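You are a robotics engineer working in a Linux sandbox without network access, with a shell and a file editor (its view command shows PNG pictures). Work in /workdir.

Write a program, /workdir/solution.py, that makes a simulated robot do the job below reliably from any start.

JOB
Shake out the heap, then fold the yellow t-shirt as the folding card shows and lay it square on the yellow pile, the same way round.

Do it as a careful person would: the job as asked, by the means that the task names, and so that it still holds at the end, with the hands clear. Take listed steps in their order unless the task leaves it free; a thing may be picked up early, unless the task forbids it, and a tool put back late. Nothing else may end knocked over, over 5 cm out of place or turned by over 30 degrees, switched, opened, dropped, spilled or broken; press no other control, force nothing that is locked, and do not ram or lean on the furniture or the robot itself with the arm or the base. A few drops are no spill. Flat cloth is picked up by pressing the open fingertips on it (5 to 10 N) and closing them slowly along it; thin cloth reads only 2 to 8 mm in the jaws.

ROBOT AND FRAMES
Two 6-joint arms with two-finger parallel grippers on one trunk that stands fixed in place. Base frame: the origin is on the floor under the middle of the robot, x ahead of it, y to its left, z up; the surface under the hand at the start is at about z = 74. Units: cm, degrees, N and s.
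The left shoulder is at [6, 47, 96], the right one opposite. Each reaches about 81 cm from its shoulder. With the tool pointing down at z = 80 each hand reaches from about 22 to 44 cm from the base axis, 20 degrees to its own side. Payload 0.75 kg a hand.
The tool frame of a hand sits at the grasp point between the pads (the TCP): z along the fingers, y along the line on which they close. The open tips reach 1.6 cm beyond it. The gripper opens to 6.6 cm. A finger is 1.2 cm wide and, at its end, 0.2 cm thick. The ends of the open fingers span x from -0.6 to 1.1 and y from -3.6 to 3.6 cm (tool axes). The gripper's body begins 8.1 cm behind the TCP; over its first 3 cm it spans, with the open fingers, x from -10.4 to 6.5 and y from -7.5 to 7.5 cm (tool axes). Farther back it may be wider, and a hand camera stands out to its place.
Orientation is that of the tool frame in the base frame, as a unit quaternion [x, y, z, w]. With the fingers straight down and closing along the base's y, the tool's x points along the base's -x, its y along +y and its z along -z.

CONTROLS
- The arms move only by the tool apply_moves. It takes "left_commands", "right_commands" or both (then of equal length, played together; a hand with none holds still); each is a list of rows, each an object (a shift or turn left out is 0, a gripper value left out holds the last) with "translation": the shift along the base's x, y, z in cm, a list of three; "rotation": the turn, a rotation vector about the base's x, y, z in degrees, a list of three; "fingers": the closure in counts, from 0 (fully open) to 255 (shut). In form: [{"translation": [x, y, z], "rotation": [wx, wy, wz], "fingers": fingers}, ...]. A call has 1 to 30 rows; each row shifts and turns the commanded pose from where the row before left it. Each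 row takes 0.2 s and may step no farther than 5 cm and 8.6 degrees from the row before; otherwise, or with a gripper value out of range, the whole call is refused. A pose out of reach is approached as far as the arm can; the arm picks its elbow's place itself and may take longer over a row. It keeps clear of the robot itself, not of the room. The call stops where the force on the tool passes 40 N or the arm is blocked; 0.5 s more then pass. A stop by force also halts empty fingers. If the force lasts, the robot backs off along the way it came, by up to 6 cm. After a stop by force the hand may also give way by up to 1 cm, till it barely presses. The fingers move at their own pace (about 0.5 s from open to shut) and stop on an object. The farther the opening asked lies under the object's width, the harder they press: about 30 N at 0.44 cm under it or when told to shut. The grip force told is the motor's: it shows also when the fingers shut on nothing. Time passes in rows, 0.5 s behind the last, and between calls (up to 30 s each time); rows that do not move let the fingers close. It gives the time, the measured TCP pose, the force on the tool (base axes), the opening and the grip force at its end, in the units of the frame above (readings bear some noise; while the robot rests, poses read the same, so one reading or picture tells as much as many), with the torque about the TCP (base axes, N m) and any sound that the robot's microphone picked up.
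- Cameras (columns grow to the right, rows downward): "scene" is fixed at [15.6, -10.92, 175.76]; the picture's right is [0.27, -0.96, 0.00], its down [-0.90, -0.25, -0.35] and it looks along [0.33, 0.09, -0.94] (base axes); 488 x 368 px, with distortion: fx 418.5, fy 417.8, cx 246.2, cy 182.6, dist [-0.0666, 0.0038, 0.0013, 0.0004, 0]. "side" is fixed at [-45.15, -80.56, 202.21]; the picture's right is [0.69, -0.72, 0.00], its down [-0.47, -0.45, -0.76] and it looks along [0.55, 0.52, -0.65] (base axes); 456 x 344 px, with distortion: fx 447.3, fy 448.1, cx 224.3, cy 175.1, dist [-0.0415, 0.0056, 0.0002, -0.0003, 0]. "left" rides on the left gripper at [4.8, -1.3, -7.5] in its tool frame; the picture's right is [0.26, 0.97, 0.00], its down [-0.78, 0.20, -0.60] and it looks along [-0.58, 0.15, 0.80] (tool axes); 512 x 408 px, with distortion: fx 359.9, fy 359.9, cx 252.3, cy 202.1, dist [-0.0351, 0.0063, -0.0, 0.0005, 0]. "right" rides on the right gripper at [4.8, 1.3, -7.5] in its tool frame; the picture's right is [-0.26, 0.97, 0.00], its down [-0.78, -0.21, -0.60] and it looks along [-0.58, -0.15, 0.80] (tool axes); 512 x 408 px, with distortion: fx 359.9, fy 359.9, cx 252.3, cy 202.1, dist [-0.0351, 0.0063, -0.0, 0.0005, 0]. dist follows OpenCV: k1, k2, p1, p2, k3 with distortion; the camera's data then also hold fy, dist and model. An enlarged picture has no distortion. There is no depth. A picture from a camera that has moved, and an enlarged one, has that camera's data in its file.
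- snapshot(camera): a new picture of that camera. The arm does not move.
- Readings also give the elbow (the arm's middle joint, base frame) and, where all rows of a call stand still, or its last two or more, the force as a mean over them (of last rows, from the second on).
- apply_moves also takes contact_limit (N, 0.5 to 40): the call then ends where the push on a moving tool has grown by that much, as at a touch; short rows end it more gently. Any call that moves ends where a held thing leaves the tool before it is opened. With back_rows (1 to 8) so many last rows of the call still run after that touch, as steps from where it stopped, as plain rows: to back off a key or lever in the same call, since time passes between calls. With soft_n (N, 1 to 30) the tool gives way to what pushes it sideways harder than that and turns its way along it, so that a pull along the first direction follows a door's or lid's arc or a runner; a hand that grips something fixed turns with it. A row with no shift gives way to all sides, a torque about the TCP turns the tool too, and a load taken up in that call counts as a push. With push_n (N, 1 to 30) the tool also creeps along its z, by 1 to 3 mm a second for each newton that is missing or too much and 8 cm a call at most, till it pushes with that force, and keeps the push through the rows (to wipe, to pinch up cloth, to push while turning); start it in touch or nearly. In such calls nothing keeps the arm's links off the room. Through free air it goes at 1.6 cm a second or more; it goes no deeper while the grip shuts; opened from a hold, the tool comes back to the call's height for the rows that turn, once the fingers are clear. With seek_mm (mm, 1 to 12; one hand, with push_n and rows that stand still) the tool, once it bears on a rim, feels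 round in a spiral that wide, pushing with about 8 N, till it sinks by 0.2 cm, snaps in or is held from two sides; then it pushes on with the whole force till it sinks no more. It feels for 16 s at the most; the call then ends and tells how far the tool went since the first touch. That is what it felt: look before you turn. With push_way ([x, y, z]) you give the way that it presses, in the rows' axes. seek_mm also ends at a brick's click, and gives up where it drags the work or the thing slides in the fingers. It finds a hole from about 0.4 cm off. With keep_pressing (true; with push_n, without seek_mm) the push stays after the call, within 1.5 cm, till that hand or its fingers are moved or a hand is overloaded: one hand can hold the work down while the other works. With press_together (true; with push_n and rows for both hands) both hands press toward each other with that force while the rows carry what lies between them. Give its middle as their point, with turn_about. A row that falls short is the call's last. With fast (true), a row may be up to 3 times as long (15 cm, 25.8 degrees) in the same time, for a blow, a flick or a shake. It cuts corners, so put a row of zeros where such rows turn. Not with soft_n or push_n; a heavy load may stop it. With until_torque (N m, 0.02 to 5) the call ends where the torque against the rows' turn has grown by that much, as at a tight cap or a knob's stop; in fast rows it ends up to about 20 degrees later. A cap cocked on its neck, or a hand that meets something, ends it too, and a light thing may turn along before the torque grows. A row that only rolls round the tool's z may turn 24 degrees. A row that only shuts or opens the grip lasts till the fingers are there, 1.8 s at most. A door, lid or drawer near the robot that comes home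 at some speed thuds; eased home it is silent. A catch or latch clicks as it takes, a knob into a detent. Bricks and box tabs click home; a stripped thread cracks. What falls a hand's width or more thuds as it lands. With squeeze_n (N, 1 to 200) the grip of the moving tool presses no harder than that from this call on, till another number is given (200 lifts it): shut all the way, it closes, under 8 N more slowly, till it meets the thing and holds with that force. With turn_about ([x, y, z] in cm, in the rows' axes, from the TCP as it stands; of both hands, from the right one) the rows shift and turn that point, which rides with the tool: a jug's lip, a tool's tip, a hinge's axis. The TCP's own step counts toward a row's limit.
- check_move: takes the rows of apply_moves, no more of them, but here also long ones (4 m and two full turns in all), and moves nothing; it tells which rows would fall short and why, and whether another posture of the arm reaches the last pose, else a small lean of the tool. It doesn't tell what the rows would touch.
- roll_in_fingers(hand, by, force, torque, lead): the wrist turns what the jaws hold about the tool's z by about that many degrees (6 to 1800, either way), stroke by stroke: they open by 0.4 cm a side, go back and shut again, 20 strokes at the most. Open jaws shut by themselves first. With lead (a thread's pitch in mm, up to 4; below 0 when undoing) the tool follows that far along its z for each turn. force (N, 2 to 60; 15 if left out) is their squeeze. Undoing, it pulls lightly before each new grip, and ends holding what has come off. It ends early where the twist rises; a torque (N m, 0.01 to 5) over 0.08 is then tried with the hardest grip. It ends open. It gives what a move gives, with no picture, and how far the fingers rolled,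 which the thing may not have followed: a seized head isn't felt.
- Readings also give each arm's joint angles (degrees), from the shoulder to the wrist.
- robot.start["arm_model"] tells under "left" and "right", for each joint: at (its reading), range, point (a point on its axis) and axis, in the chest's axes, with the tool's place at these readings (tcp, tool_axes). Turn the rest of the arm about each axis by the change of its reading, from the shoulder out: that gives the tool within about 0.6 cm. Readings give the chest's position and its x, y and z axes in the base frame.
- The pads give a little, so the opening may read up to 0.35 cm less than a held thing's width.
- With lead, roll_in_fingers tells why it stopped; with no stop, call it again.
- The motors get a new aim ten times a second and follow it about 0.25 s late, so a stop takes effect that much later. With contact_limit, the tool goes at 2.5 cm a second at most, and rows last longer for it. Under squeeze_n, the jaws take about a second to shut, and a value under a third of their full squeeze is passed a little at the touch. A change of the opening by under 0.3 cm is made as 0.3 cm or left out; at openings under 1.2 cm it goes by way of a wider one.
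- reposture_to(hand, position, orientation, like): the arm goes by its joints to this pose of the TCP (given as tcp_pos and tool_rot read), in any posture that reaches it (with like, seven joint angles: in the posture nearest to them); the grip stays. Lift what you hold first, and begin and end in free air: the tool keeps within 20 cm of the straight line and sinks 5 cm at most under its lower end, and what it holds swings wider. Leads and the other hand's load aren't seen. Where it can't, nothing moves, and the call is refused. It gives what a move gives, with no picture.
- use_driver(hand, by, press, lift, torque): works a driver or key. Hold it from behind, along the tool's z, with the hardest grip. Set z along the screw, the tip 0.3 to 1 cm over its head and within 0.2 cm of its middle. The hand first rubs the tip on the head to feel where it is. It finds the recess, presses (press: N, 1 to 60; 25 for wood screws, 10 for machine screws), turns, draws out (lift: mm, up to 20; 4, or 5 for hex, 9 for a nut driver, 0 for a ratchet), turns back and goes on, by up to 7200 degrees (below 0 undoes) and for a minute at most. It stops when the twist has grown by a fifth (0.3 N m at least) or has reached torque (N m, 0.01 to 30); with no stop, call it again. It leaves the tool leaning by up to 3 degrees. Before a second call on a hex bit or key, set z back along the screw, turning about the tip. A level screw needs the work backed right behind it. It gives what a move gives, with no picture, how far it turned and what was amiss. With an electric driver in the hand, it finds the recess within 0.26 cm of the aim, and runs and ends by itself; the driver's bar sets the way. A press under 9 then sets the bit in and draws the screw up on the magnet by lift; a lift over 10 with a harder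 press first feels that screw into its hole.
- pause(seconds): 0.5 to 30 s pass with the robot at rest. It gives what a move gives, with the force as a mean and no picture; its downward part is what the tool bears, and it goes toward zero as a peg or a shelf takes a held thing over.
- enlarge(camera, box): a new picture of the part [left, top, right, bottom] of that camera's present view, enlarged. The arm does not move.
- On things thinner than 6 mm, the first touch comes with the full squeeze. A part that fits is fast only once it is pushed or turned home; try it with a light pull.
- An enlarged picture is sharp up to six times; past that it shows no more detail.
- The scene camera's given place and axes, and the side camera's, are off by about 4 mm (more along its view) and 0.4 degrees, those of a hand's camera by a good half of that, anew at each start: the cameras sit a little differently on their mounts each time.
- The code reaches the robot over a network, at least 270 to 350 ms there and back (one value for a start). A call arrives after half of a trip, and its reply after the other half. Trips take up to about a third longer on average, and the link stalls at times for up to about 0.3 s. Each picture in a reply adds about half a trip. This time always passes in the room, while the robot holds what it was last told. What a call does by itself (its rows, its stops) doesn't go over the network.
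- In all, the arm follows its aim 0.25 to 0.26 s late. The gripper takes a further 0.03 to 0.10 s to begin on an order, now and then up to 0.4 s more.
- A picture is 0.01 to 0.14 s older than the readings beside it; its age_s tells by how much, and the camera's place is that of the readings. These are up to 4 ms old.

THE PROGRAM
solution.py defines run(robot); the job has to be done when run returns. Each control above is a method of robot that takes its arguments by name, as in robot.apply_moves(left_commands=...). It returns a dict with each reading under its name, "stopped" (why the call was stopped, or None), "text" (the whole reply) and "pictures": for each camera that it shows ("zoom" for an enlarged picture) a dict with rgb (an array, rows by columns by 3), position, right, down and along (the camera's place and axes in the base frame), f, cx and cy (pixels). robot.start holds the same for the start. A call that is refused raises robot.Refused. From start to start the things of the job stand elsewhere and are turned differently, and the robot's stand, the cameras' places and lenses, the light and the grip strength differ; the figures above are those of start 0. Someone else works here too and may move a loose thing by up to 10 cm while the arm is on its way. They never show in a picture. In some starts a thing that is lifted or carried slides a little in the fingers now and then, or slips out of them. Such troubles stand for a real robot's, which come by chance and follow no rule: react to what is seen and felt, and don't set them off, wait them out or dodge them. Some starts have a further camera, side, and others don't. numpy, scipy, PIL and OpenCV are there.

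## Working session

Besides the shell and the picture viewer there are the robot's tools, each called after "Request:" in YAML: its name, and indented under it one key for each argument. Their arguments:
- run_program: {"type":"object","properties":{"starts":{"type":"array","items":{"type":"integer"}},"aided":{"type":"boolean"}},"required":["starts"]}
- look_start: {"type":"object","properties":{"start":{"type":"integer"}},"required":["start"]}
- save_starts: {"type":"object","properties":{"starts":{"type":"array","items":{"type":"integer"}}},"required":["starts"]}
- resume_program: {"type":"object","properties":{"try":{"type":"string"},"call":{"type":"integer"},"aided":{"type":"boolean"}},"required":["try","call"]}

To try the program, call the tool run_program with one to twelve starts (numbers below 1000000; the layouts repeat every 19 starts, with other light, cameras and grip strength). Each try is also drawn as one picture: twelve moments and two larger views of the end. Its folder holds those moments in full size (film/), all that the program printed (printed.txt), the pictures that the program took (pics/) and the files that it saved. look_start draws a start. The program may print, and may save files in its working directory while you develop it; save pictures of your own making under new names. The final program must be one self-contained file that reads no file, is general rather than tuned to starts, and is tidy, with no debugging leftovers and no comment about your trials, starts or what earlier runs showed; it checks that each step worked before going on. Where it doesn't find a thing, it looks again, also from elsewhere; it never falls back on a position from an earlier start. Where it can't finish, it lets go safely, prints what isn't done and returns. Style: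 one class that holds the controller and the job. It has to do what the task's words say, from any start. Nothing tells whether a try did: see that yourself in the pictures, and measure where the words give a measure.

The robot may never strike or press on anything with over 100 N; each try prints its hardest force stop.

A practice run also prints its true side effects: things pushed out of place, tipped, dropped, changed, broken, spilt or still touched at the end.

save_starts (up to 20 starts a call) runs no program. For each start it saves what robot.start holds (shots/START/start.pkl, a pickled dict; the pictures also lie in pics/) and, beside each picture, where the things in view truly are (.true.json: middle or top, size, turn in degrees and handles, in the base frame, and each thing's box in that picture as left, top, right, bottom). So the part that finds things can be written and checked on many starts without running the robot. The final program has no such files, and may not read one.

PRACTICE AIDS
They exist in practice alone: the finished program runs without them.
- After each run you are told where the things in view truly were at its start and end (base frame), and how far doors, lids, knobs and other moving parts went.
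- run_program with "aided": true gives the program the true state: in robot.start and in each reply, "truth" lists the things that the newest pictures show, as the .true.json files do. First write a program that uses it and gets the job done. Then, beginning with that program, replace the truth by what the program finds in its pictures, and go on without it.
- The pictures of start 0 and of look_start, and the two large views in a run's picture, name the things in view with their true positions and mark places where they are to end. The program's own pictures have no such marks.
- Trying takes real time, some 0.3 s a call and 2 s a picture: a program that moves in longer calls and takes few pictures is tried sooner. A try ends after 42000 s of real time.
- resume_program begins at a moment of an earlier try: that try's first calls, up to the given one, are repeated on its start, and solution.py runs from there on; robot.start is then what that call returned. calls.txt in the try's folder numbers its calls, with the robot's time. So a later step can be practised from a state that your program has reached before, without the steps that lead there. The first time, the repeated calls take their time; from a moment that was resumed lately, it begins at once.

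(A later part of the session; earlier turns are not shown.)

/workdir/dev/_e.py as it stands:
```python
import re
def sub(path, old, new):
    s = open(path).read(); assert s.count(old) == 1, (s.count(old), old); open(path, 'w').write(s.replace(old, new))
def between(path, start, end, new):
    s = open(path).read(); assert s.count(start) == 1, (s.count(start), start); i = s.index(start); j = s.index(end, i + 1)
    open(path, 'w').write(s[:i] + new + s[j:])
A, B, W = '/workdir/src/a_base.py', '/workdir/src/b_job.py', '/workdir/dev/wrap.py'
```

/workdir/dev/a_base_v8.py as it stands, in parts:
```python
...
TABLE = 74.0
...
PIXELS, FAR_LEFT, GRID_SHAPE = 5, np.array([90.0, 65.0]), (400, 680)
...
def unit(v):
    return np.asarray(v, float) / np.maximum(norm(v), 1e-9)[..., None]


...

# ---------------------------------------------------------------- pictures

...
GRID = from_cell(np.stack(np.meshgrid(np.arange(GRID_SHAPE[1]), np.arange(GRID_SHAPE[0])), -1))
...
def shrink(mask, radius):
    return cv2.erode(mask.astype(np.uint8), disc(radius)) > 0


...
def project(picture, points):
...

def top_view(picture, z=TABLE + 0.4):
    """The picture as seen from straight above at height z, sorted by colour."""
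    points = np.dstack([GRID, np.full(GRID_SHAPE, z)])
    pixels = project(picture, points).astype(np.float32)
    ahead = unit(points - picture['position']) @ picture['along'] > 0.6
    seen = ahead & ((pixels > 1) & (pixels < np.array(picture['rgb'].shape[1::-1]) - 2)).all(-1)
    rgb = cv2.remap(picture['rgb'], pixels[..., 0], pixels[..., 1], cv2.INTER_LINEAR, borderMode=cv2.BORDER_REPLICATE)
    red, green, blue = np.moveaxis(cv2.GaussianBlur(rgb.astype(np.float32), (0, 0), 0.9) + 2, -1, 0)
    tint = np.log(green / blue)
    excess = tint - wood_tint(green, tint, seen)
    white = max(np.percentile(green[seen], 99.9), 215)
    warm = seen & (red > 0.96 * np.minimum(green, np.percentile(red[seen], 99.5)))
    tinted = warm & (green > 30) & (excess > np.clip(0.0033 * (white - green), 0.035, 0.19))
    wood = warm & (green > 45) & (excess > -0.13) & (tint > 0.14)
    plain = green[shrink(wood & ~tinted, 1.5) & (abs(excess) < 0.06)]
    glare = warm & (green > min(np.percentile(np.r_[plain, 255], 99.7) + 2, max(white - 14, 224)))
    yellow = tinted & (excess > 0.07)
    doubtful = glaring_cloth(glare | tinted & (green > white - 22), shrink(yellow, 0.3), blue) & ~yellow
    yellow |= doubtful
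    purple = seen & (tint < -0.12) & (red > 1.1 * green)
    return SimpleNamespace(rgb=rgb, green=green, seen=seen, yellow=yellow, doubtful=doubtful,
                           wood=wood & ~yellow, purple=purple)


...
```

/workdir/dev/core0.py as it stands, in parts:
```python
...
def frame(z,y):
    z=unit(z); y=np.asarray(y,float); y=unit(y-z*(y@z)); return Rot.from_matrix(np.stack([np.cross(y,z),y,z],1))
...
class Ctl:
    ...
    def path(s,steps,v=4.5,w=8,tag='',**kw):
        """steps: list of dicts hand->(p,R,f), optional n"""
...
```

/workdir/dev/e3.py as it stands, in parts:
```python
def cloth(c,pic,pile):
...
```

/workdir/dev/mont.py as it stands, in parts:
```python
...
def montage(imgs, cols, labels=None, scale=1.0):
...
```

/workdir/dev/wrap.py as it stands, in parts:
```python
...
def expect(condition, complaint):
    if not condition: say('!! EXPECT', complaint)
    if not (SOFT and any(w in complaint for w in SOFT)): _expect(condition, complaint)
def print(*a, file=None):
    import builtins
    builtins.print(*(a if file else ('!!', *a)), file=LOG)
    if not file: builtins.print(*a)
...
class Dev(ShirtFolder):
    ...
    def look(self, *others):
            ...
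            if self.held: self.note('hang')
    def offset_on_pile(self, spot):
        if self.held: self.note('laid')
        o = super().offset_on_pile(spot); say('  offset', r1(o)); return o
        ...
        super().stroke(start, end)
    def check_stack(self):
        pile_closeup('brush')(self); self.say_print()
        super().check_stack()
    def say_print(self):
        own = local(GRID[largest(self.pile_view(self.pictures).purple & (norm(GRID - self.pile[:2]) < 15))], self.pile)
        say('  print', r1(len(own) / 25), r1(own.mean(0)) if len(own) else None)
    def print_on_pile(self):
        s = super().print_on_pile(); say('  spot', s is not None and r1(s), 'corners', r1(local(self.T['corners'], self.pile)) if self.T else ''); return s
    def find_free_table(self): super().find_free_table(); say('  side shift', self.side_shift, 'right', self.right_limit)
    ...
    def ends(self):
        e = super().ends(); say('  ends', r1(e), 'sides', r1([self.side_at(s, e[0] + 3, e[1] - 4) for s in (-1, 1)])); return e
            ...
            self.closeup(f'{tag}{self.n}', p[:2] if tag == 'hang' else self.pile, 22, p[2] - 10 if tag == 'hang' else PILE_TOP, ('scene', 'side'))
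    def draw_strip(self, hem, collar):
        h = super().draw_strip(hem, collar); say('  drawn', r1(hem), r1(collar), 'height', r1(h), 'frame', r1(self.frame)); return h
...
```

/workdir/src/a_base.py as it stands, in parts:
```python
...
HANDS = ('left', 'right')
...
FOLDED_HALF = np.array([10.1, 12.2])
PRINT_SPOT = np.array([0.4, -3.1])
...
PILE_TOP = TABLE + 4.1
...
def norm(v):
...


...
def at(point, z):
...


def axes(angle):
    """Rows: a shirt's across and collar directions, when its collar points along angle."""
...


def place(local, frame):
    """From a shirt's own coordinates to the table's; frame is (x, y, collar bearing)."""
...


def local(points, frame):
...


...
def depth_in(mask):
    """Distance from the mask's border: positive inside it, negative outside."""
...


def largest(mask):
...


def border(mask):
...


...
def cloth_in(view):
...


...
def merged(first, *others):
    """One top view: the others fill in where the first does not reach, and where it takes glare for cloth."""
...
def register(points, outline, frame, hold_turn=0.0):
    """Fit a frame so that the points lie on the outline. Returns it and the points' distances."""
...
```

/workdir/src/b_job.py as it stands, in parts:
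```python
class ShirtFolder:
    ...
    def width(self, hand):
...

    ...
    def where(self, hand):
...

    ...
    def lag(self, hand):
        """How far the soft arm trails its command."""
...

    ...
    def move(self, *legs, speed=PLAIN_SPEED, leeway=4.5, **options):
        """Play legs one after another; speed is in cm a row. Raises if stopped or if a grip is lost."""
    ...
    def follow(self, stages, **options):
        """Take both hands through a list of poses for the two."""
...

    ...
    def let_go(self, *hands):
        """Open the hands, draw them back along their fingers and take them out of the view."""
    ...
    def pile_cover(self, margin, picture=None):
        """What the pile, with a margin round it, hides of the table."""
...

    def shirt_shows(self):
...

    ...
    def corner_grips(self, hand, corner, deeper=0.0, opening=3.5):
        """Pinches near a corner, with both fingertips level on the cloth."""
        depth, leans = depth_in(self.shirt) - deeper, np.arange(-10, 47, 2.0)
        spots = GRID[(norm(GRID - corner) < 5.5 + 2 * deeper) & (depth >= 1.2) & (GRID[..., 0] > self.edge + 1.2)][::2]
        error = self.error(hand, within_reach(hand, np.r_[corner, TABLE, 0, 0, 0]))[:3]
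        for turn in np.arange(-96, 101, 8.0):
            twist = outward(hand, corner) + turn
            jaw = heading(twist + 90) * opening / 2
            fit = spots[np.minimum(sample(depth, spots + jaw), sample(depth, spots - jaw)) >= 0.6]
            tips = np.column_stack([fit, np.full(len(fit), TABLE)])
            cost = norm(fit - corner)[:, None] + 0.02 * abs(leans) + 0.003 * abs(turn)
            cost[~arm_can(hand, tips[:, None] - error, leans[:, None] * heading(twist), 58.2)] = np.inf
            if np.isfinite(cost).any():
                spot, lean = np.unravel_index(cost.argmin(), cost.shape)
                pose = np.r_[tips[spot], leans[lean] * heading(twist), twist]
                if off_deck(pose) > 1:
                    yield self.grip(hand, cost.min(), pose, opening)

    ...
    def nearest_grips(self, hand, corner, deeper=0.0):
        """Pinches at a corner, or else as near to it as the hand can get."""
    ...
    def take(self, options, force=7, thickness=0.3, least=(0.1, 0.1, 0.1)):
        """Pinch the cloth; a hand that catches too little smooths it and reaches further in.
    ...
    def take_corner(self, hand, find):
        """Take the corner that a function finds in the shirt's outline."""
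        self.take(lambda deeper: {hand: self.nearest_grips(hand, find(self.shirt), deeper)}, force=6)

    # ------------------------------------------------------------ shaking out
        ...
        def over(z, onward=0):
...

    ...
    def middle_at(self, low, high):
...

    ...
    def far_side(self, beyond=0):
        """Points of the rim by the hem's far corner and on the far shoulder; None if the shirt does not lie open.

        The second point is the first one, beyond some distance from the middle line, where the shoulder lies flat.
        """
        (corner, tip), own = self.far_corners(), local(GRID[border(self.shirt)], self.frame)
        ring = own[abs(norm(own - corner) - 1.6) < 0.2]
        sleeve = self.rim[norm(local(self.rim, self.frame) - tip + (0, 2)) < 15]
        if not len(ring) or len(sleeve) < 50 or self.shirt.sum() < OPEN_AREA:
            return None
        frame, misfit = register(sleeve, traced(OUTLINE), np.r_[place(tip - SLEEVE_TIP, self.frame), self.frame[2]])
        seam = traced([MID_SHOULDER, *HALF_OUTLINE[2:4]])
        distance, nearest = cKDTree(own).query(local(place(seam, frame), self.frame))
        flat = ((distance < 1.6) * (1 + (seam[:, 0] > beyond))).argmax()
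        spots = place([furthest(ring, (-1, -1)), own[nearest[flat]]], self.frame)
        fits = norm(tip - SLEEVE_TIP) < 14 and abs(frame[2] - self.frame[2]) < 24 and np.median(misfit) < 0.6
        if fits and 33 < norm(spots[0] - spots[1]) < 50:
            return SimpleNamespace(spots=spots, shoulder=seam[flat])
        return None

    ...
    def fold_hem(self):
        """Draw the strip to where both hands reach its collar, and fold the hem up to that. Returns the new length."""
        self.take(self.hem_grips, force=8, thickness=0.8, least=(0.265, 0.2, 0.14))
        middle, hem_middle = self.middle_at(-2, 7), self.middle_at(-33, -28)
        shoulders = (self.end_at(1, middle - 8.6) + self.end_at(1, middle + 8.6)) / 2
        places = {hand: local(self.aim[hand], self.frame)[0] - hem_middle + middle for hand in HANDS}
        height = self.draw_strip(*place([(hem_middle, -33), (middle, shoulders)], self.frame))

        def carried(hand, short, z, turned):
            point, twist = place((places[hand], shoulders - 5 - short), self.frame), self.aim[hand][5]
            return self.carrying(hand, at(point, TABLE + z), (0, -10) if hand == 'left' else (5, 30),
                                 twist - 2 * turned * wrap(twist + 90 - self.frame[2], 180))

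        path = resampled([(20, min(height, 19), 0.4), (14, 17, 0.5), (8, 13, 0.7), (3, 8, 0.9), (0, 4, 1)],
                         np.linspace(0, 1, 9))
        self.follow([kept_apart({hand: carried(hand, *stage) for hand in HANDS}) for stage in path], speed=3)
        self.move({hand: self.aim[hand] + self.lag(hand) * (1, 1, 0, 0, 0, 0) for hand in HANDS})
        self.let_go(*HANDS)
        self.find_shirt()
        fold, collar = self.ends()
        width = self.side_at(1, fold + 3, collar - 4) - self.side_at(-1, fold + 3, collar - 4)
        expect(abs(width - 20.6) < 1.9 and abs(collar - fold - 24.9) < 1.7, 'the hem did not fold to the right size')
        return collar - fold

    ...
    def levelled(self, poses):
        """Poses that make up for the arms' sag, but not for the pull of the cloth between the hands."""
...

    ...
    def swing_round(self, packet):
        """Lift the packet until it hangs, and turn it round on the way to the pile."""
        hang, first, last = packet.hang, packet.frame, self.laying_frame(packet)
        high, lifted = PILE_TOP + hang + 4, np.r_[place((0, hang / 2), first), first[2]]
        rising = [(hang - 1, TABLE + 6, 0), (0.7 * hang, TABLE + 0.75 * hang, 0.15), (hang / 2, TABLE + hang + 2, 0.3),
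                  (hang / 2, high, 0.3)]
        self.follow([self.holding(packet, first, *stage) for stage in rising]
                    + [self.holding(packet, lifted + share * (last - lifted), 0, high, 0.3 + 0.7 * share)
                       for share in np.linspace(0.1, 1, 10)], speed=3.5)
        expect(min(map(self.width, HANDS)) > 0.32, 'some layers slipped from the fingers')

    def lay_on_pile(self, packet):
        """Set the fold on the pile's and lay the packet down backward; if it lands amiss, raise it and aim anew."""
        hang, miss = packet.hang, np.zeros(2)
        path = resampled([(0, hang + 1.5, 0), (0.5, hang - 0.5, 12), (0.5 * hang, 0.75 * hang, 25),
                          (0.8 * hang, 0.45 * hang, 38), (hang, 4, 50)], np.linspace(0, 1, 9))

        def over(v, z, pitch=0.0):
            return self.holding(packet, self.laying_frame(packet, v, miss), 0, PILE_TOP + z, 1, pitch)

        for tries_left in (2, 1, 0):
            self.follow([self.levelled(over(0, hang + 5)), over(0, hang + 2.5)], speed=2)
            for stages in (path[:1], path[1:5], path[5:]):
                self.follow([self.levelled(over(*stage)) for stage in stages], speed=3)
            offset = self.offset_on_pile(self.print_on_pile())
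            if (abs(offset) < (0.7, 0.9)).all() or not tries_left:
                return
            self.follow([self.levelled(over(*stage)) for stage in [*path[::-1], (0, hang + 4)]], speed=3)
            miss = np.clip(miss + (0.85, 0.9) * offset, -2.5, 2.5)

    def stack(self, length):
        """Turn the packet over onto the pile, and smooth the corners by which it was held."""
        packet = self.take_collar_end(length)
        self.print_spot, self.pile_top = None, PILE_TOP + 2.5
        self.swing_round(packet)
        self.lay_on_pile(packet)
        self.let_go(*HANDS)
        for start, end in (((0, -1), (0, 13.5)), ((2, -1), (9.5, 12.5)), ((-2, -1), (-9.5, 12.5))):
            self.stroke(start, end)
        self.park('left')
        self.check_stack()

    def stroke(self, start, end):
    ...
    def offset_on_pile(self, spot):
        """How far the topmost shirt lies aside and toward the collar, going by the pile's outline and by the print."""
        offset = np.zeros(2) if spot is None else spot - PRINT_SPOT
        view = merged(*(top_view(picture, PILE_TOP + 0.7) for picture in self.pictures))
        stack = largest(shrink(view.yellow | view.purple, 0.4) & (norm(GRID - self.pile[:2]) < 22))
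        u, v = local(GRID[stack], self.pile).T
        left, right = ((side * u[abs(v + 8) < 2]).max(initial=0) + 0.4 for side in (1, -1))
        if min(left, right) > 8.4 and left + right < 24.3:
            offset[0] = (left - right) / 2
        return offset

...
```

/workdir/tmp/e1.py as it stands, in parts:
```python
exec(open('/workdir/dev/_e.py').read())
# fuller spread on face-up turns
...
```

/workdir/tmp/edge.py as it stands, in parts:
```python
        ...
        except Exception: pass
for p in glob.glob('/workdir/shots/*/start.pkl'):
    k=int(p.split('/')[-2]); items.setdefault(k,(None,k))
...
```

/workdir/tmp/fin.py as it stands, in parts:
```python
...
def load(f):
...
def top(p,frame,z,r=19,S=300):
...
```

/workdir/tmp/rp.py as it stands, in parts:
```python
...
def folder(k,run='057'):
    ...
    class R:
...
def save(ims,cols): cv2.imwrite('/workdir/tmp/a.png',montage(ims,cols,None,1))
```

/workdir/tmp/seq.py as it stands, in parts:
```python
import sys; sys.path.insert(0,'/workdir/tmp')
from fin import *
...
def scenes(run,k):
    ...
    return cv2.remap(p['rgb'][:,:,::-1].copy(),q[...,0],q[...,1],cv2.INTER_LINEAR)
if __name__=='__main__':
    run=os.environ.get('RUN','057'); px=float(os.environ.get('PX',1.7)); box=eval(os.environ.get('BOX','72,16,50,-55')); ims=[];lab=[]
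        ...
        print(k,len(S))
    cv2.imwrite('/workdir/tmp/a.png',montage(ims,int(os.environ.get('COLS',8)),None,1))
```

```bash
cd /workdir; cat > tmp/ed.py <<'EOF'
exec(open('/workdir/dev/_e.py').read())
sub(A,'''def top_view(picture, z=TABLE + 0.4):
    """The picture as seen from straight above at height z, sorted by colour."""
    points = np.dstack([GRID, np.full(GRID_SHAPE, z)])
    pixels = project(picture, points).astype(np.float32)
    ahead = unit(points - picture['position']) @ picture['along'] > 0.6
''','''def cloth_threshold(excess, steepness):
    """How much yellower than the table cloth has to be: it pales where a camera looks along it into the light."""
    strongest = ndimage.maximum_filter(ndimage.gaussian_filter(excess, 3), 12 * PIXELS)
    lowered = np.clip(np.maximum(0.32 * steepness - 0.07, 0.32 * strongest), 0.085, 0.19)
    return np.where(strongest > 0.18, lowered, 0.19)


def top_view(picture, z=TABLE + 0.4):
    """The picture as seen from straight above at height z, sorted by colour."""
    points = np.dstack([GRID, np.full(GRID_SHAPE, z)])
    pixels, rays = project(picture, points).astype(np.float32), unit(points - picture['position'])
    ahead = rays @ picture['along'] > 0.6
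''')
sub(A,'''    tinted = warm & (green > 30) & (excess > np.clip(0.0033 * (white - green), 0.035, 0.19))
    wood = warm & (green > 45) & (excess > -0.13) & (tint > 0.14)
''','''    enough = cloth_threshold(excess * (warm & (green > 30)), -rays[..., 2])
    tinted = warm & (green > 30) & (excess > np.clip(0.0033 * (white - green), 0.035, enough))
    wood = warm & (green > 45) & (excess > -0.22) & (tint > 0.14)
''')
EOF
python tmp/ed.py; cat > tmp/x.py <<'EOF'
import sys,pickle,glob; sys.path.insert(0,'/workdir/tmp')
from seq import *
from multiprocessing import Pool
O={}; exec(open('/workdir/dev/a_base_v8.py').read(),O)
def job(a):
    name,p=a
    p=load(p) if isinstance(p,str) else pickle.load(open(p[0],'rb'))['pictures'][p[1]]
    o,n=O['top_view'](p),top_view(p); zone=(GRID[...,0]>24)&(GRID[...,0]<75)&(GRID[...,1]<45)&(GRID[...,1]>-60)
    dy=(shrink(o.yellow^n.yellow,0.4)&zone).sum()/25; dw=(shrink((o.wood|o.yellow)^(n.wood|n.yellow),0.6)&zone).sum()/25
    im=n.rgb[:,:,::-1].copy(); im[o.yellow^n.yellow]=(0,0,255); im[(o.wood|o.yellow)^(n.wood|n.yellow)]=(255,0,0)
    im=cv2.resize(im,None,fx=.5,fy=.5,interpolation=cv2.INTER_AREA); cv2.putText(im,f'{name} y{dy:.0f} w{dw:.0f}',(2,12),0,0.45,(0,160,0),1)
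    return name,dy,dw,im
J=[]
for k in range(300,312):
    S=scenes('057',k); J+=[(f'{k} sc1',S[1][2]),(f'{k} si1',S[1][3]),(f'{k} si9',S[9][3]),(f'{k} sc9',S[9][2])]
for f in glob.glob('/workdir/shots/*/start.pkl'):
    for c in ('scene','side'): J.append((f.split('/')[-2]+c,(f,c)))
with Pool(2) as p: R=p.map(job,J)
print(len(R),[(r[0],round(r[1])) for r in sorted(R,key=lambda r:-r[1])[:14]],[(r[0],round(r[2])) for r in sorted(R,key=lambda r:-r[2])[:24]])
ims=[r[3] for r in sorted(R,key=lambda r:-r[1])[:8]]+[r[3] for r in sorted(R,key=lambda r:-r[2])[:12]]
cv2.imwrite('/workdir/tmp/a.png',montage(ims,4,None,1))
EOF
time python tmp/x.py
```

```text
286 [('307 si9', 30), ('310 si9', 17), ('33side', 13), ('303 si9', 8), ('31side', 6), ('3side', 6), ('300 si1', 4), ('304 si9', 4), ('218side', 4), ('275side', 4), ('305 si9', 3), ('308 si9', 3), ('250side', 3), ('217side', 3)] [('260side', 191), ('13side', 174), ('261side', 124), ('204scene', 111), ('275side', 79), ('85side', 79), ('300 sc1', 78), ('28scene', 71), ('280side', 53), ('37scene', 48), ('223side', 42), ('260scene', 40), ('237side', 38), ('26side', 37), ('32side', 33), ('256scene', 33), ('273side', 32), ('300 sc9', 30), ('306 sc9', 28), ('279side', 28), ('216scene', 26), ('306 sc1', 26), ('218scene', 24), ('235scene', 23)]
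real	0m40.788s
user	1m14.225s
sys	0m4.175s
```

View /workdir/tmp/a.png

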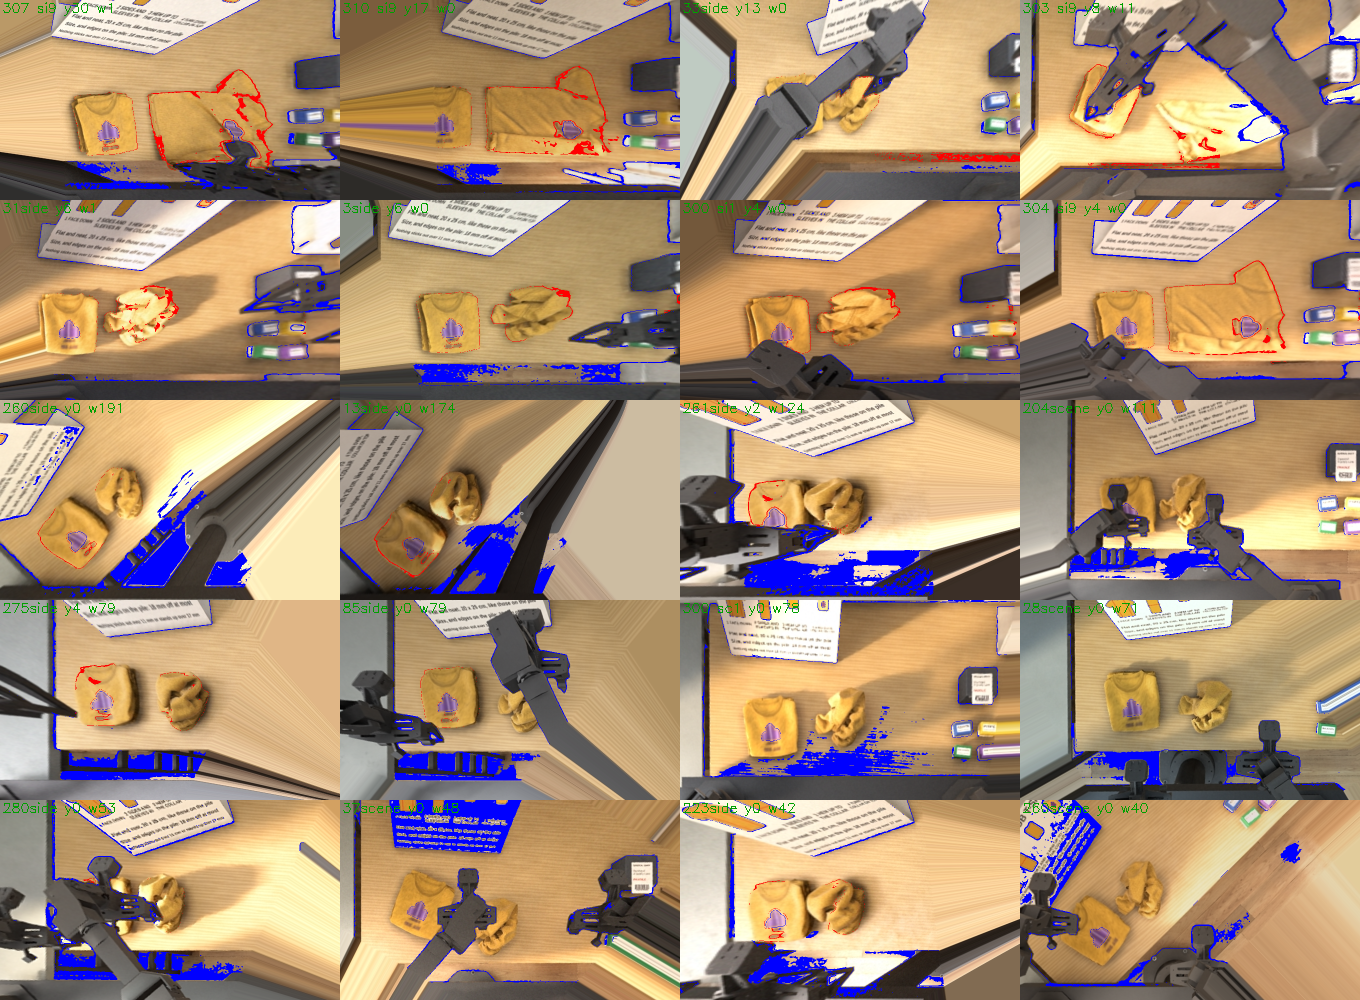

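```bash
cd /workdir; cat > tmp/ed.py <<'EOF'
exec(open('/workdir/dev/_e.py').read())
sub(A,"strongest > 0.18","strongest > 0.21")
sub(A,"wood = warm & (green > 45) & (excess > -0.22) & (tint > 0.14)","wood = warm & (green > 45) & ((excess > -0.13) & (tint > 0.14) | (tint > 0.22))")
sub(B,'''        depth, leans = depth_in(self.shirt) - deeper, np.arange(-10, 47, 2.0)
        spots = GRID[(norm(GRID - corner) < 5.5 + 2 * deeper) & (depth >= 1.2) & (GRID[..., 0] > self.edge + 1.2)][::2]
''','''        depth, leans = np.minimum(depth_in(self.shirt), GRID[..., 0] - self.edge) - deeper, np.arange(-10, 47, 2.0)
        spots = GRID[(norm(GRID - corner) < 5.5 + 2 * deeper) & (depth >= 1.2)][::2]
''')
sub(B,'''"""Pinches near a corner, with both fingertips level on the cloth."""''','''"""Pinches near a corner, with both fingertips level on the cloth and over the table."""''')
sub(B,'''        """Take the corner that a function finds in the shirt's outline."""
        self.take(lambda deeper: {hand: self.nearest_grips(hand, find(self.shirt), deeper)}, force=6)
''','''        """Take the corner that a function finds in the shirt's outline; the last try reaches well inside it."""
        self.take(lambda deeper: {hand: self.nearest_grips(hand, find(self.shirt), 4 * deeper ** 2)}, force=6)
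''')
sub(B,"if fits and 33 < norm(spots[0] - spots[1]) < 50:","if fits and 23 + seam[flat, 1] < norm(spots[0] - spots[1]) < 50:")
sub(B,'''        middle, hem_middle = self.middle_at(-2, 7), self.middle_at(-33, -28)
''','''        middle, hem_middle, collar = self.middle_at(-2, 7), self.middle_at(-33, -28), self.ends()[1]
''')
sub(B,'''        self.move({hand: self.aim[hand] + self.lag(hand) * (1, 1, 0, 0, 0, 0) for hand in HANDS})
        self.let_go(*HANDS)
''','''        further = np.r_[self.hem_lacks(middle, collar) * axes(self.frame[2])[1], 0, 0, 0, 0]
        self.move({hand: self.aim[hand] + further + self.lag(hand) * (1, 1, 0, 0, 0, 0) for hand in HANDS}, speed=2)
        self.let_go(*HANDS)
''')
sub(B,"abs(collar - fold - 24.9) < 1.7","abs(collar - fold - 24.6) < 1.6")
sub(B,'''    def draw_strip(self''','''    def hem_lacks(self, middle, collar):
        """How much further the hem has to be carried, going by where the fold has come to lie."""
        self.look()
        u, v = local(self.rim, self.frame).T
        surplus = collar - v - 2 * FOLDED_HALF[1]
        on_fold = (abs(u - middle) < 8) & (abs(surplus) < 3.5)
        return np.clip(1.6 * np.median(surplus[on_fold]), 0, 2.2) if on_fold.sum() > 4 * PIXELS else 0

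    def draw_strip(self''')
sub(B,'''        expect(min(map(self.width, HANDS)) > 0.32, 'some layers slipped from the fingers')
''','')
sub(B,'''        hang, miss = packet.hang, np.zeros(2)
''','''        hang, miss, least = packet.hang, np.zeros(2), 0.32
''')
sub(B,'''            self.follow([self.levelled(over(0, hang + 5)), over(0, hang + 2.5)], speed=2)
''','''            self.follow([self.levelled(over(0, hang + 5)), over(0, hang + 2.5)], speed=2)
            widths = np.array([self.width(hand) for hand in HANDS])
            expect((widths > least).all(), 'some layers slipped from the fingers')
            least = 0.78 * widths
''')
sub(B,'''            offset = self.offset_on_pile(self.print_on_pile())
            if (abs(offset) < (0.7, 0.9)).all() or not tries_left:''','''            offset = self.offset_on_pile(self.print_on_pile(), packet.length)
            if (abs(offset) < (1.05, 1.0)).all() or not tries_left:''')
sub(B,"        self.check_stack()\n","        self.check_stack(length)\n")
sub(B,"def offset_on_pile(self, spot):","def offset_on_pile(self, spot, length):")
sub(B,"offset = np.zeros(2) if spot is None else spot - PRINT_SPOT\n","offset = np.zeros(2) if spot is None else spot - PRINT_SPOT - (0, length / 2 - FOLDED_HALF[1])\n")
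sub(B,'''    def check_stack(self):
        """The shirt's print has to show where the pile's did, and no cloth beside the pile."""
        spot = self.print_on_pile()
        beside = cloth_in(self.view) & (norm(GRID - self.pile[:2]) < 24) & ~self.pile_cover(2.2)
        square = not shrink(beside & ~self.view.doubtful, 0.4).any() and abs(self.offset_on_pile(spot)[0]) < 1.4
        expect(square and not self.shirt_shows(), 'the shirt does not lie square on the pile')
        expect(spot is not None and (abs(spot - PRINT_SPOT) < (2.0, 1.7)).all(),
''','''    def check_stack(self, length):
        """The shirt's print has to show where the pile's did, and no cloth beside the pile."""
        spot = self.print_on_pile()
        aside, too_far = self.offset_on_pile(spot, length)
        beside = cloth_in(self.view) & (norm(GRID - self.pile[:2]) < 24) & ~self.pile_cover(2.2)
        square = not shrink(beside & ~self.view.doubtful, 0.4).any() and abs(aside) < 1.4
        expect(square and not self.shirt_shows(), 'the shirt does not lie square on the pile')
        expect(spot is not None and abs(spot[0] - PRINT_SPOT[0]) < 2 and abs(too_far) < 1.7,
''')
EOF
python tmp/ed.py; cat dev/wrap.py | cut -c1-220; cat dev/v5.py dev/build.sh; ls tmp/*.py | tr '\n' ' '
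```

```text
# ================================================================ development only
import re, copy, os, time, pickle, traceback, functools
class TimeUp(Exception): pass
LOG = open('log.txt', 'w', buffering=1)
def say(*a): print(*a, file=LOG)
CLEAR = 'mock' in os.getcwd()
_expect = expect
def expect(condition, complaint):
    if not condition: say('!! EXPECT', complaint)
    if not (SOFT and any(w in complaint for w in SOFT)): _expect(condition, complaint)
def print(*a, file=None):
    import builtins
    builtins.print(*(a if file else ('!!', *a)), file=LOG)
    if not file: builtins.print(*a)
def r1(v): return np.round(np.asarray(v, float), 1).tolist()

class Dev(ShirtFolder):
    def __init__(self, robot):
        self.t0, self.n, self.nv, self.phase, self.T, self.looks = time.time(), 0, 0, 'start', None, []
        self.states, self.memo = {}, {}
        self.cams = {c: dict({k: v for k, v in p.items() if k != 'rgb'}, shape=p['rgb'].shape) for c, p in robot.start['pictures'].items() if c in ('scene', 'side')}
        robot.start['pictures'].setdefault('scene', dict(position=[15, -11, 176]))
        super().__init__(robot)
    def call(self, control, **kw):
        if time.time() - self.t0 > WALL: raise TimeUp()
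        r = super().call(control, **kw); self.n += 1
        if control not in ('snapshot', 'enlarge') and self.phase != 'calibrate':
            n = len(kw.get('left_commands') or kw.get('right_commands') or [])
            say(f"[{self.n}] {self.phase} {n}r{' push' if 'push_n' in kw else ''} wall {time.time()-self.t0:.0f} t {r['time_s']}", r['stopped'] or '', ' | '.join(l for l in r['text'].splitlines() if l.strip() and not re.
            if CLEAR and len(self.held) == 2: say('      clear', round(clearance(*(bulk(h, self.reading(h)) for h in HANDS)), 1))
            for h in HANDS:
                if h + '_commands' in kw:
                    say('    ', h[0], r1(self.where(h)), 'err', r1((self.reading(h) - self.sent[h])[:3]), 'F', r[h + '_contact_force'], 'w', r[h + '_gripper_width'], 'q', np.round(r[h + '_joint angles']).astype(int).toli
        for t in r.get('truth') or []:
            if t['name'] == 'yellow t-shirt': self.T = t
        if r.get('truth'): self.truth = r['truth']
        self.keep()
        return r
    KEEP = ('errors', 'aim', 'sent', 'held', 'edge', 'right_limit', 'frame', 'pile', 'pile_was', 'pile_top', 'print_spot', 'side_shift', 'cams', 'T', 'memo')
    def keep(self):
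        self.states[self.n] = copy.deepcopy({k: getattr(self, k, None) for k in self.KEEP})
        if self.free is not None: self.states['free'] = np.packbits(self.free)
        pickle.dump(self.states, open('states.pkl', 'wb'))
    def load(self, folder, n):
        all_ = pickle.load(open(f'/workdir/runs/{folder}/states.pkl', 'rb'))
        self.__dict__.update(all_[n]); self.n = n; self.free = np.unpackbits(all_['free']).reshape(GRID_SHAPE) > 0
        self.obstacles = GRID[grow(shrink(~self.free, 1.0), 1.0) & (GRID[..., 0] > self.edge + 4)]
        if CLEAR:
            for h in HANDS:
                R = orientation(self.sent[h]); self.robot.r[h + '_tcp_pos'] = (self.sent[h][:3] - FINGERTIP * R.apply(UP)).tolist(); self.robot.r[h + '_tool_rot'] = R.as_quat().tolist()
            self.state = self.robot.r
        self.scene = dict(self.cams['scene'], rgb=np.zeros(self.cams['scene']['shape'], np.uint8))
    def hand_pic(self, tag, hand):
        cv2.imwrite(f'z_{tag}_{hand}.png', self.snapshot(hand)['rgb'][:, :, ::-1])
    def look(self, *others):
        super().look(*others)
        self.nv += 1; self.lookname = f'v{self.nv:02d}_{self.phase}'
        if self.T: say('  look', self.lookname, self.n, 'T', self.T['own_corners'], 'neck', self.T['neck'], 'open', self.T['lies_open'], 'top', self.T['top_z'], 'pile', None if self.pile is None else r1(self.pile))
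        else: say('  look', self.lookname, self.n, 'pile', None if self.pile is None else r1(self.pile))
        self.looks.append(dict(name=self.lookname, call=self.n, T=self.T, truth=getattr(self, 'truth', None), rim=self.rim.astype(np.float32), frame=None if self.frame is None else self.frame.copy(), pile=self.pile, held
                               pic={k: v for k, v in self.scene.items() if k != 'rgb'}))
        cv2.imwrite(self.lookname + '.png', self.scene['rgb'][:, :, ::-1])
        if len(self.pictures) > 1: cv2.imwrite('s' + self.lookname + '.png', self.pictures[1]['rgb'][:, :, ::-1])
        self.dump(); self.keep()
    def dump(self): pickle.dump(self.looks, open('looks.pkl', 'wb'))
    flips, MINFLIPS = 0, 0
    def choose_frame(self):
        r = super().choose_frame(); say('  plan', r1(self.frame), r1(r)); return r
    def spread_out(self): self.flips = 0; super().spread_out()
    def fit_frame(self, beyond):
        ok = super().fit_frame(beyond)
        if beyond > 0: return ok
        own = local(self.rim, self.frame); misfit = cKDTree(traced(OUTLINE)).query(own[own[:, 0] > beyond])[0]
        self.flips += 1; self.looks[-1]['frame'] = self.frame.copy(); self.dump()
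        say('  ready', ok, 'flip', self.flips, 'area', int(self.shirt.sum() / 25), 'purple', r1((self.view.purple & shrink(self.shirt, 2)).sum() / 25), 'misfit', r1(np.r_[np.percentile(misfit, [50, 80, 92, 100]), sample(
        return ok
    def swing_round(self, packet):
        try: super().swing_round(packet)
        finally:
            if self.held: self.note('hang')
    def offset_on_pile(self, spot):
        if self.held: self.note('laid')
        o = super().offset_on_pile(spot); say('  offset', r1(o)); return o
    def stroke(self, start, end):
        if start[0] == 0: self.note('stack')
        super().stroke(start, end)
    def check_stack(self):
        pile_closeup('brush')(self); self.say_print()
        super().check_stack()
    def say_print(self):
        own = local(GRID[largest(self.pile_view(self.pictures).purple & (norm(GRID - self.pile[:2]) < 15))], self.pile)
        say('  print', r1(len(own) / 25), r1(own.mean(0)) if len(own) else None)
    def print_on_pile(self):
        s = super().print_on_pile(); say('  spot', s is not None and r1(s), 'corners', r1(local(self.T['corners'], self.pile)) if self.T else ''); return s
    def find_free_table(self): super().find_free_table(); say('  side shift', self.side_shift, 'right', self.right_limit)
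    def side_line(self, side):
        e = super().side_line(side); say('  line', side, r1(e[0]), r1(e[1]), {h: r1(local(self.where(h), self.frame)) for h in self.held}); return e
    def ends(self):
        e = super().ends(); say('  ends', r1(e), 'sides', r1([self.side_at(s, e[0] + 3, e[1] - 4) for s in (-1, 1)])); return e
    def note(self, tag):
        if tag == 'stack': pile_closeup('stack')(self); self.say_print(); return
        p = np.mean([self.where(h)[:3] for h in self.held], 0)
        if tag == 'down': say('  down gap', r1(self.gap()), {h: r1(local(self.where(h), self.frame)) for h in HANDS}, 'frame', r1(self.frame), 'misfit', r1(self.misfit[0]))
        elif tag == 'hung': self.closeup(f'hung{self.n}', p[:2], 32, p[2] - 20, ('side',)); self.look(); say('  hung', {h: r1(self.where(h)[:3]) for h in HANDS}, self.T and self.T['own_corners'])
        else:
            say('  at', tag, {h: r1(np.r_[local(self.where(h), self.pile), self.where(h)[2]]) for h in HANDS}, [self.width(h) for h in HANDS])
            self.closeup(f'{tag}{self.n}', p[:2] if tag == 'hang' else self.pile, 22, p[2] - 10 if tag == 'hang' else PILE_TOP, ('scene', 'side'))
    def draw_strip(self, hem, collar):
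        h = super().draw_strip(hem, collar); say('  drawn', r1(hem), r1(collar), 'height', r1(h), 'frame', r1(self.frame)); return h
    def pinch(self, grips, *a):
        say('  pinch', {h: r1(g.pose) for h, g in grips.items()}, [r1(g.opening) for g in grips.values()]); self.looks[-1]['grips'] += [(g.pose + g.opening / 2 * g.sweep, g.opening) for g in grips.values()]; self.dump()
        super().pinch(grips, *a)
        say('  widths', [self.width(h) for h in grips], {h: r1(self.where(h)[:2] - g.pose[:2]) for h, g in grips.items()}, 'gap', r1(self.gap()))
    def calibrate(self):
        super().calibrate(); say('  errors', r1(np.degrees(self.errors[:10])), r1(self.errors[10:13]), r1(np.degrees(self.errors[13:])), 'edge', self.edge, 'right', self.right_limit)
    def pusher(self, *a):
        p = super().pusher(*a)
        if p: say('  push', r1(a), p[0], r1(p[1][0]))
        return p
    def closeup(self, tag, centre, half=20, z=TABLE, cams=('scene',)):
        for cam in cams:
            if cam not in self.cams: continue
            ref = self.cams[cam]
            uv = project(ref, [at(np.asarray(centre)[:2] + (i * half, j * half), z) for i, j in ((1, 0), (-1, 0), (0, 1), (0, -1))]); H, W = ref['shape'][:2]
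            lo = np.clip(uv.min(0), 0, [W - 8, H - 8]); hi = np.clip(uv.max(0), lo + 8, [W, H])
            p = self.call('enlarge', camera=cam, box=[int(lo[0]), int(lo[1]), int(hi[0]), int(hi[1])])['pictures']['zoom']
            cv2.imwrite(f'z_{tag}_{cam}.png', p['rgb'][:, :, ::-1]); pickle.dump({k: v for k, v in p.items() if k != 'rgb'}, open(f'z_{tag}_{cam}.pkl', 'wb'))

def phase(name):
    inner = getattr(Dev, name)
    @functools.wraps(inner)
    def wrapped(self, *a, **k):
        outer, self.phase = self.phase, name
        say('==', name, 'call', self.n, 'wall', round(time.time() - self.t0), 't', self.state['time_s'])
        try:
            result = inner(self, *a, **k)
            if name in AFTER: AFTER[name](self)
            return result
        finally: self.phase = outer
    setattr(Dev, name, wrapped)
def shirt_closeup(tag, half): return lambda s: s.closeup(f'{tag}{s.n}', GRID[s.shirt].mean(0), half, cams=('scene',))
def pile_closeup(tag): return lambda s: (s.closeup(f'{tag}{s.n}', s.pile, 20, PILE_TOP, ('scene', 'side')), s.look(), say('  TRUTH', [{k: t[k] for k in t if k != 'box'} for t in getattr(s, 'truth', None) or [] if 'yellow
AFTER = {'lay_face_down': shirt_closeup('near', 28), 'fold_far_side': shirt_closeup('far', 28), 'fold_hem': shirt_closeup('hem', 20)}
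_find_sleeve = find_sleeve
def find_sleeve(shirt, *a):
    t = time.process_time(); s = _find_sleeve(shirt, *a); say('  sleeve', s and (r1(s.tip), s.side, s.collar), round(time.process_time() - t, 2)); return s
for _n in ('survey', 'calibrate', 'shake_out', 'take_side', 'take_first_corner', 'hang_and_trail', 'hang_and_drape', 'spread_out', 'turn_over', 'lay_face_down', 'fold_far_side', 'make_room', 'fold_hem', 'fetch_pile', 'st
    phase(_n)

def run(robot):
    start = int(os.getcwd().split('start')[-1]) if 'start' in os.getcwd() else 0
    d = Dev(robot); var = variant(start); d.__dict__.update(var); say('variant', var)
    try: main(d)
    except TimeUp: say('!! TIME UP')
    except RuntimeError as e: say('!! FAILED', e)
    except Exception: say('!! ' + traceback.format_exc())
    say('== end', 'call', d.n, 'wall', round(time.time() - d.t0), 't', d.state['time_s'])

WALL = 7800
SOFT = ()
def variant(start): return {}
def main(d):
    if not d.succeeds(d.survey): return
    for attempt in range(MOST_ATTEMPTS):
        say('## attempt', attempt)
        if d.succeeds(d.attempt):
            d.succeeds(d.return_pile); say('## DONE', 'wall', round(time.time() - d.t0), 'pile off', r1(pile_distance(d.pile_was[0], d.pile)) if d.pile_was else 0)
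            pile_closeup('end')(d)
            return
#!/bin/bash
cd /workdir && cat src/a_base.py src/b_job.py dev/wrap.py dev/$1.py > solution.py && python -m py_compile solution.py && echo built $1
tmp/a.py tmp/aim.py tmp/b.py tmp/b_job_012.py tmp/bm.py tmp/br.py tmp/c1.py tmp/c2.py tmp/cal.py tmp/cd.py tmp/cg.py tmp/cov.py tmp/cov2.py tmp/cp.py tmp/cp2.py tmp/cp3.py tmp/cp4.py tmp/cp5.py tmp/cs.py tmp/deck.py tmp/dr.py tmp/dr2.py tmp/ds.py tmp/e.py tmp/e1.py tmp/e2.py tmp/e3.py tmp/e4.py tmp/e5.py tmp/e76.py tmp/ed.py tmp/ed47.py tmp/ed47b.py tmp/edge.py tmp/edge2.py tmp/edge3.py tmp/edge4.py tmp/en.py tmp/ev.py tmp/f202.py tmp/fc.py tmp/fc2.py tmp/fc3.py tmp/fe.py tmp/fe2.py tmp/fin.py tmp/fit.py tmp/flips.py tmp/fr.py tmp/fs.py tmp/ft.py tmp/gl.py tmp/gv.py tmp/hf.py tmp/hm.py tmp/hm2.py tmp/hr.py tmp/hv.py tmp/l1.py tmp/l13.py tmp/l2.py tmp/l3.py tmp/l4.py tmp/l5.py tmp/l6.py tmp/l7.py tmp/l8.py tmp/lc.py tmp/ld.py tmp/lo.py tmp/m23.py tmp/m280.py tmp/m5.py tmp/mk.py tmp/nl.py tmp/odd.py tmp/ov.py tmp/p1.py tmp/p2.py tmp/p3.py tmp/p4.py tmp/p5.py tmp/p59.py tmp/p6.py tmp/pb.py tmp/pb2.py tmp/pb3.py tmp/pc.py tmp/ps.py tmp/pu.py tmp/pv2.py tmp/py.py tmp/r1.py tmp/r2.py tmp/r3.py tmp/reg.py tmp/reg2.py tmp/rl.py tmp/rp.py tmp/rt.py tmp/san.py tmp/san2.py tmp/sb.py tmp/seq.py tmp/sh.py tmp/sl.py tmp/so.py tmp/sp.py tmp/sq.py tmp/st.py tmp/sum.py tmp/sun1.py tmp/sun2.py tmp/sun3.py tmp/sun4.py tmp/sun5.py tmp/sun6.py tmp/sv.py tmp/t1.py tmp/t2.py tmp/t3.py tmp/t4.py tmp/t5.py tmp/t6.py tmp/tw.py tmp/tw2.py tmp/w.py tmp/x.py tmp/zz.py 
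```

```bash
cd /workdir; cat > tmp/meas.py <<'EOF'
exec(open('/workdir/tmp/rp.py').read())
from multiprocessing import Pool
def measure(a):
    run,k,before,after=a
    f=folder(k,run); f.pile=None; f.at(before); pile=f.pile.copy()
    def purple(z):
        v=merged(*(top_view(p,z) for p in f.pictures)); return ndimage.binary_fill_holes(largest(v.purple&(norm(GRID-pile[:2])<13)))
    ref=local(GRID[border(purple(PILE_TOP))],pile); im0=top(f.scene,pile,PILE_TOP,16,256)
    f.print_spot,f.pile_top=None,PILE_TOP+2.5; f.at(after); pts=GRID[border(purple(PILE_TOP+2.5))]
    fr,m=register(pts,ref,np.r_[pile[:2]+pts.mean(0)-place(ref.mean(0),pile),pile[2]])
    im=top(f.scene,pile,PILE_TOP+1.6,16,256)
    for i in (im0,im):
        for mg,c in ((0,(255,0,0)),(2.5,(0,0,255)),(-2.5,(0,0,255))):
            h=((FOLDED_HALF+mg)*8).astype(int); cv2.rectangle(i,tuple(128-h),tuple(128+h),c,1)
    cv2.putText(im0,f'{k} pile',(2,9),0,0.4,(255,0,0),1); cv2.putText(im,f'{k} turn {fr[2]-pile[2]:.0f}',(2,9),0,0.4,(255,0,0),1)
    return im0,im
if __name__=='__main__':
    run=sys.argv[1]; J=[(run,*map(int,a.split(':'))) for a in sys.argv[2:]]
    with Pool(2) as p: R=p.map(measure,J,1)
    save([R[0][0],R[1][0]]+[r[1] for r in R],4)
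EOF
python - <<'EOF'
import sys; sys.path.insert(0,'/workdir/tmp')
from seq import *
for k in (300,301,303,304): print(k,[(i,round(s[1])) for i,s in enumerate(scenes('057',k))][-10:])
EOF
```

```text
300 [(120, 1958), (121, 1966), (122, 1977), (123, 1988), (124, 1999), (125, 2022), (126, 2032), (127, 2060), (128, 2072), (129, 2081)]
301 [(45, 755), (46, 768), (47, 780), (48, 791), (49, 802), (50, 826), (51, 856), (52, 869), (53, 879), (54, 890)]
303 [(66, 1130), (67, 1142), (68, 1151), (69, 1163), (70, 1175), (71, 1186), (72, 1210), (73, 1223), (74, 1254), (75, 1267)]
304 [(30, 543), (31, 566), (32, 577), (33, 592), (34, 600), (35, 613), (36, 624), (37, 648), (38, 661), (39, 690)]
```

```bash
cd /workdir; time python tmp/meas.py 057 300:124:127 301:49:51 302:17:21 303:71:74 304:36:39 306:21:24 307:96:99 308:16:19 309:18:21 311:20:23 307:32:34 304:16:18
```

```text
real	0m28.734s
user	0m54.022s
sys	0m0.638s
```

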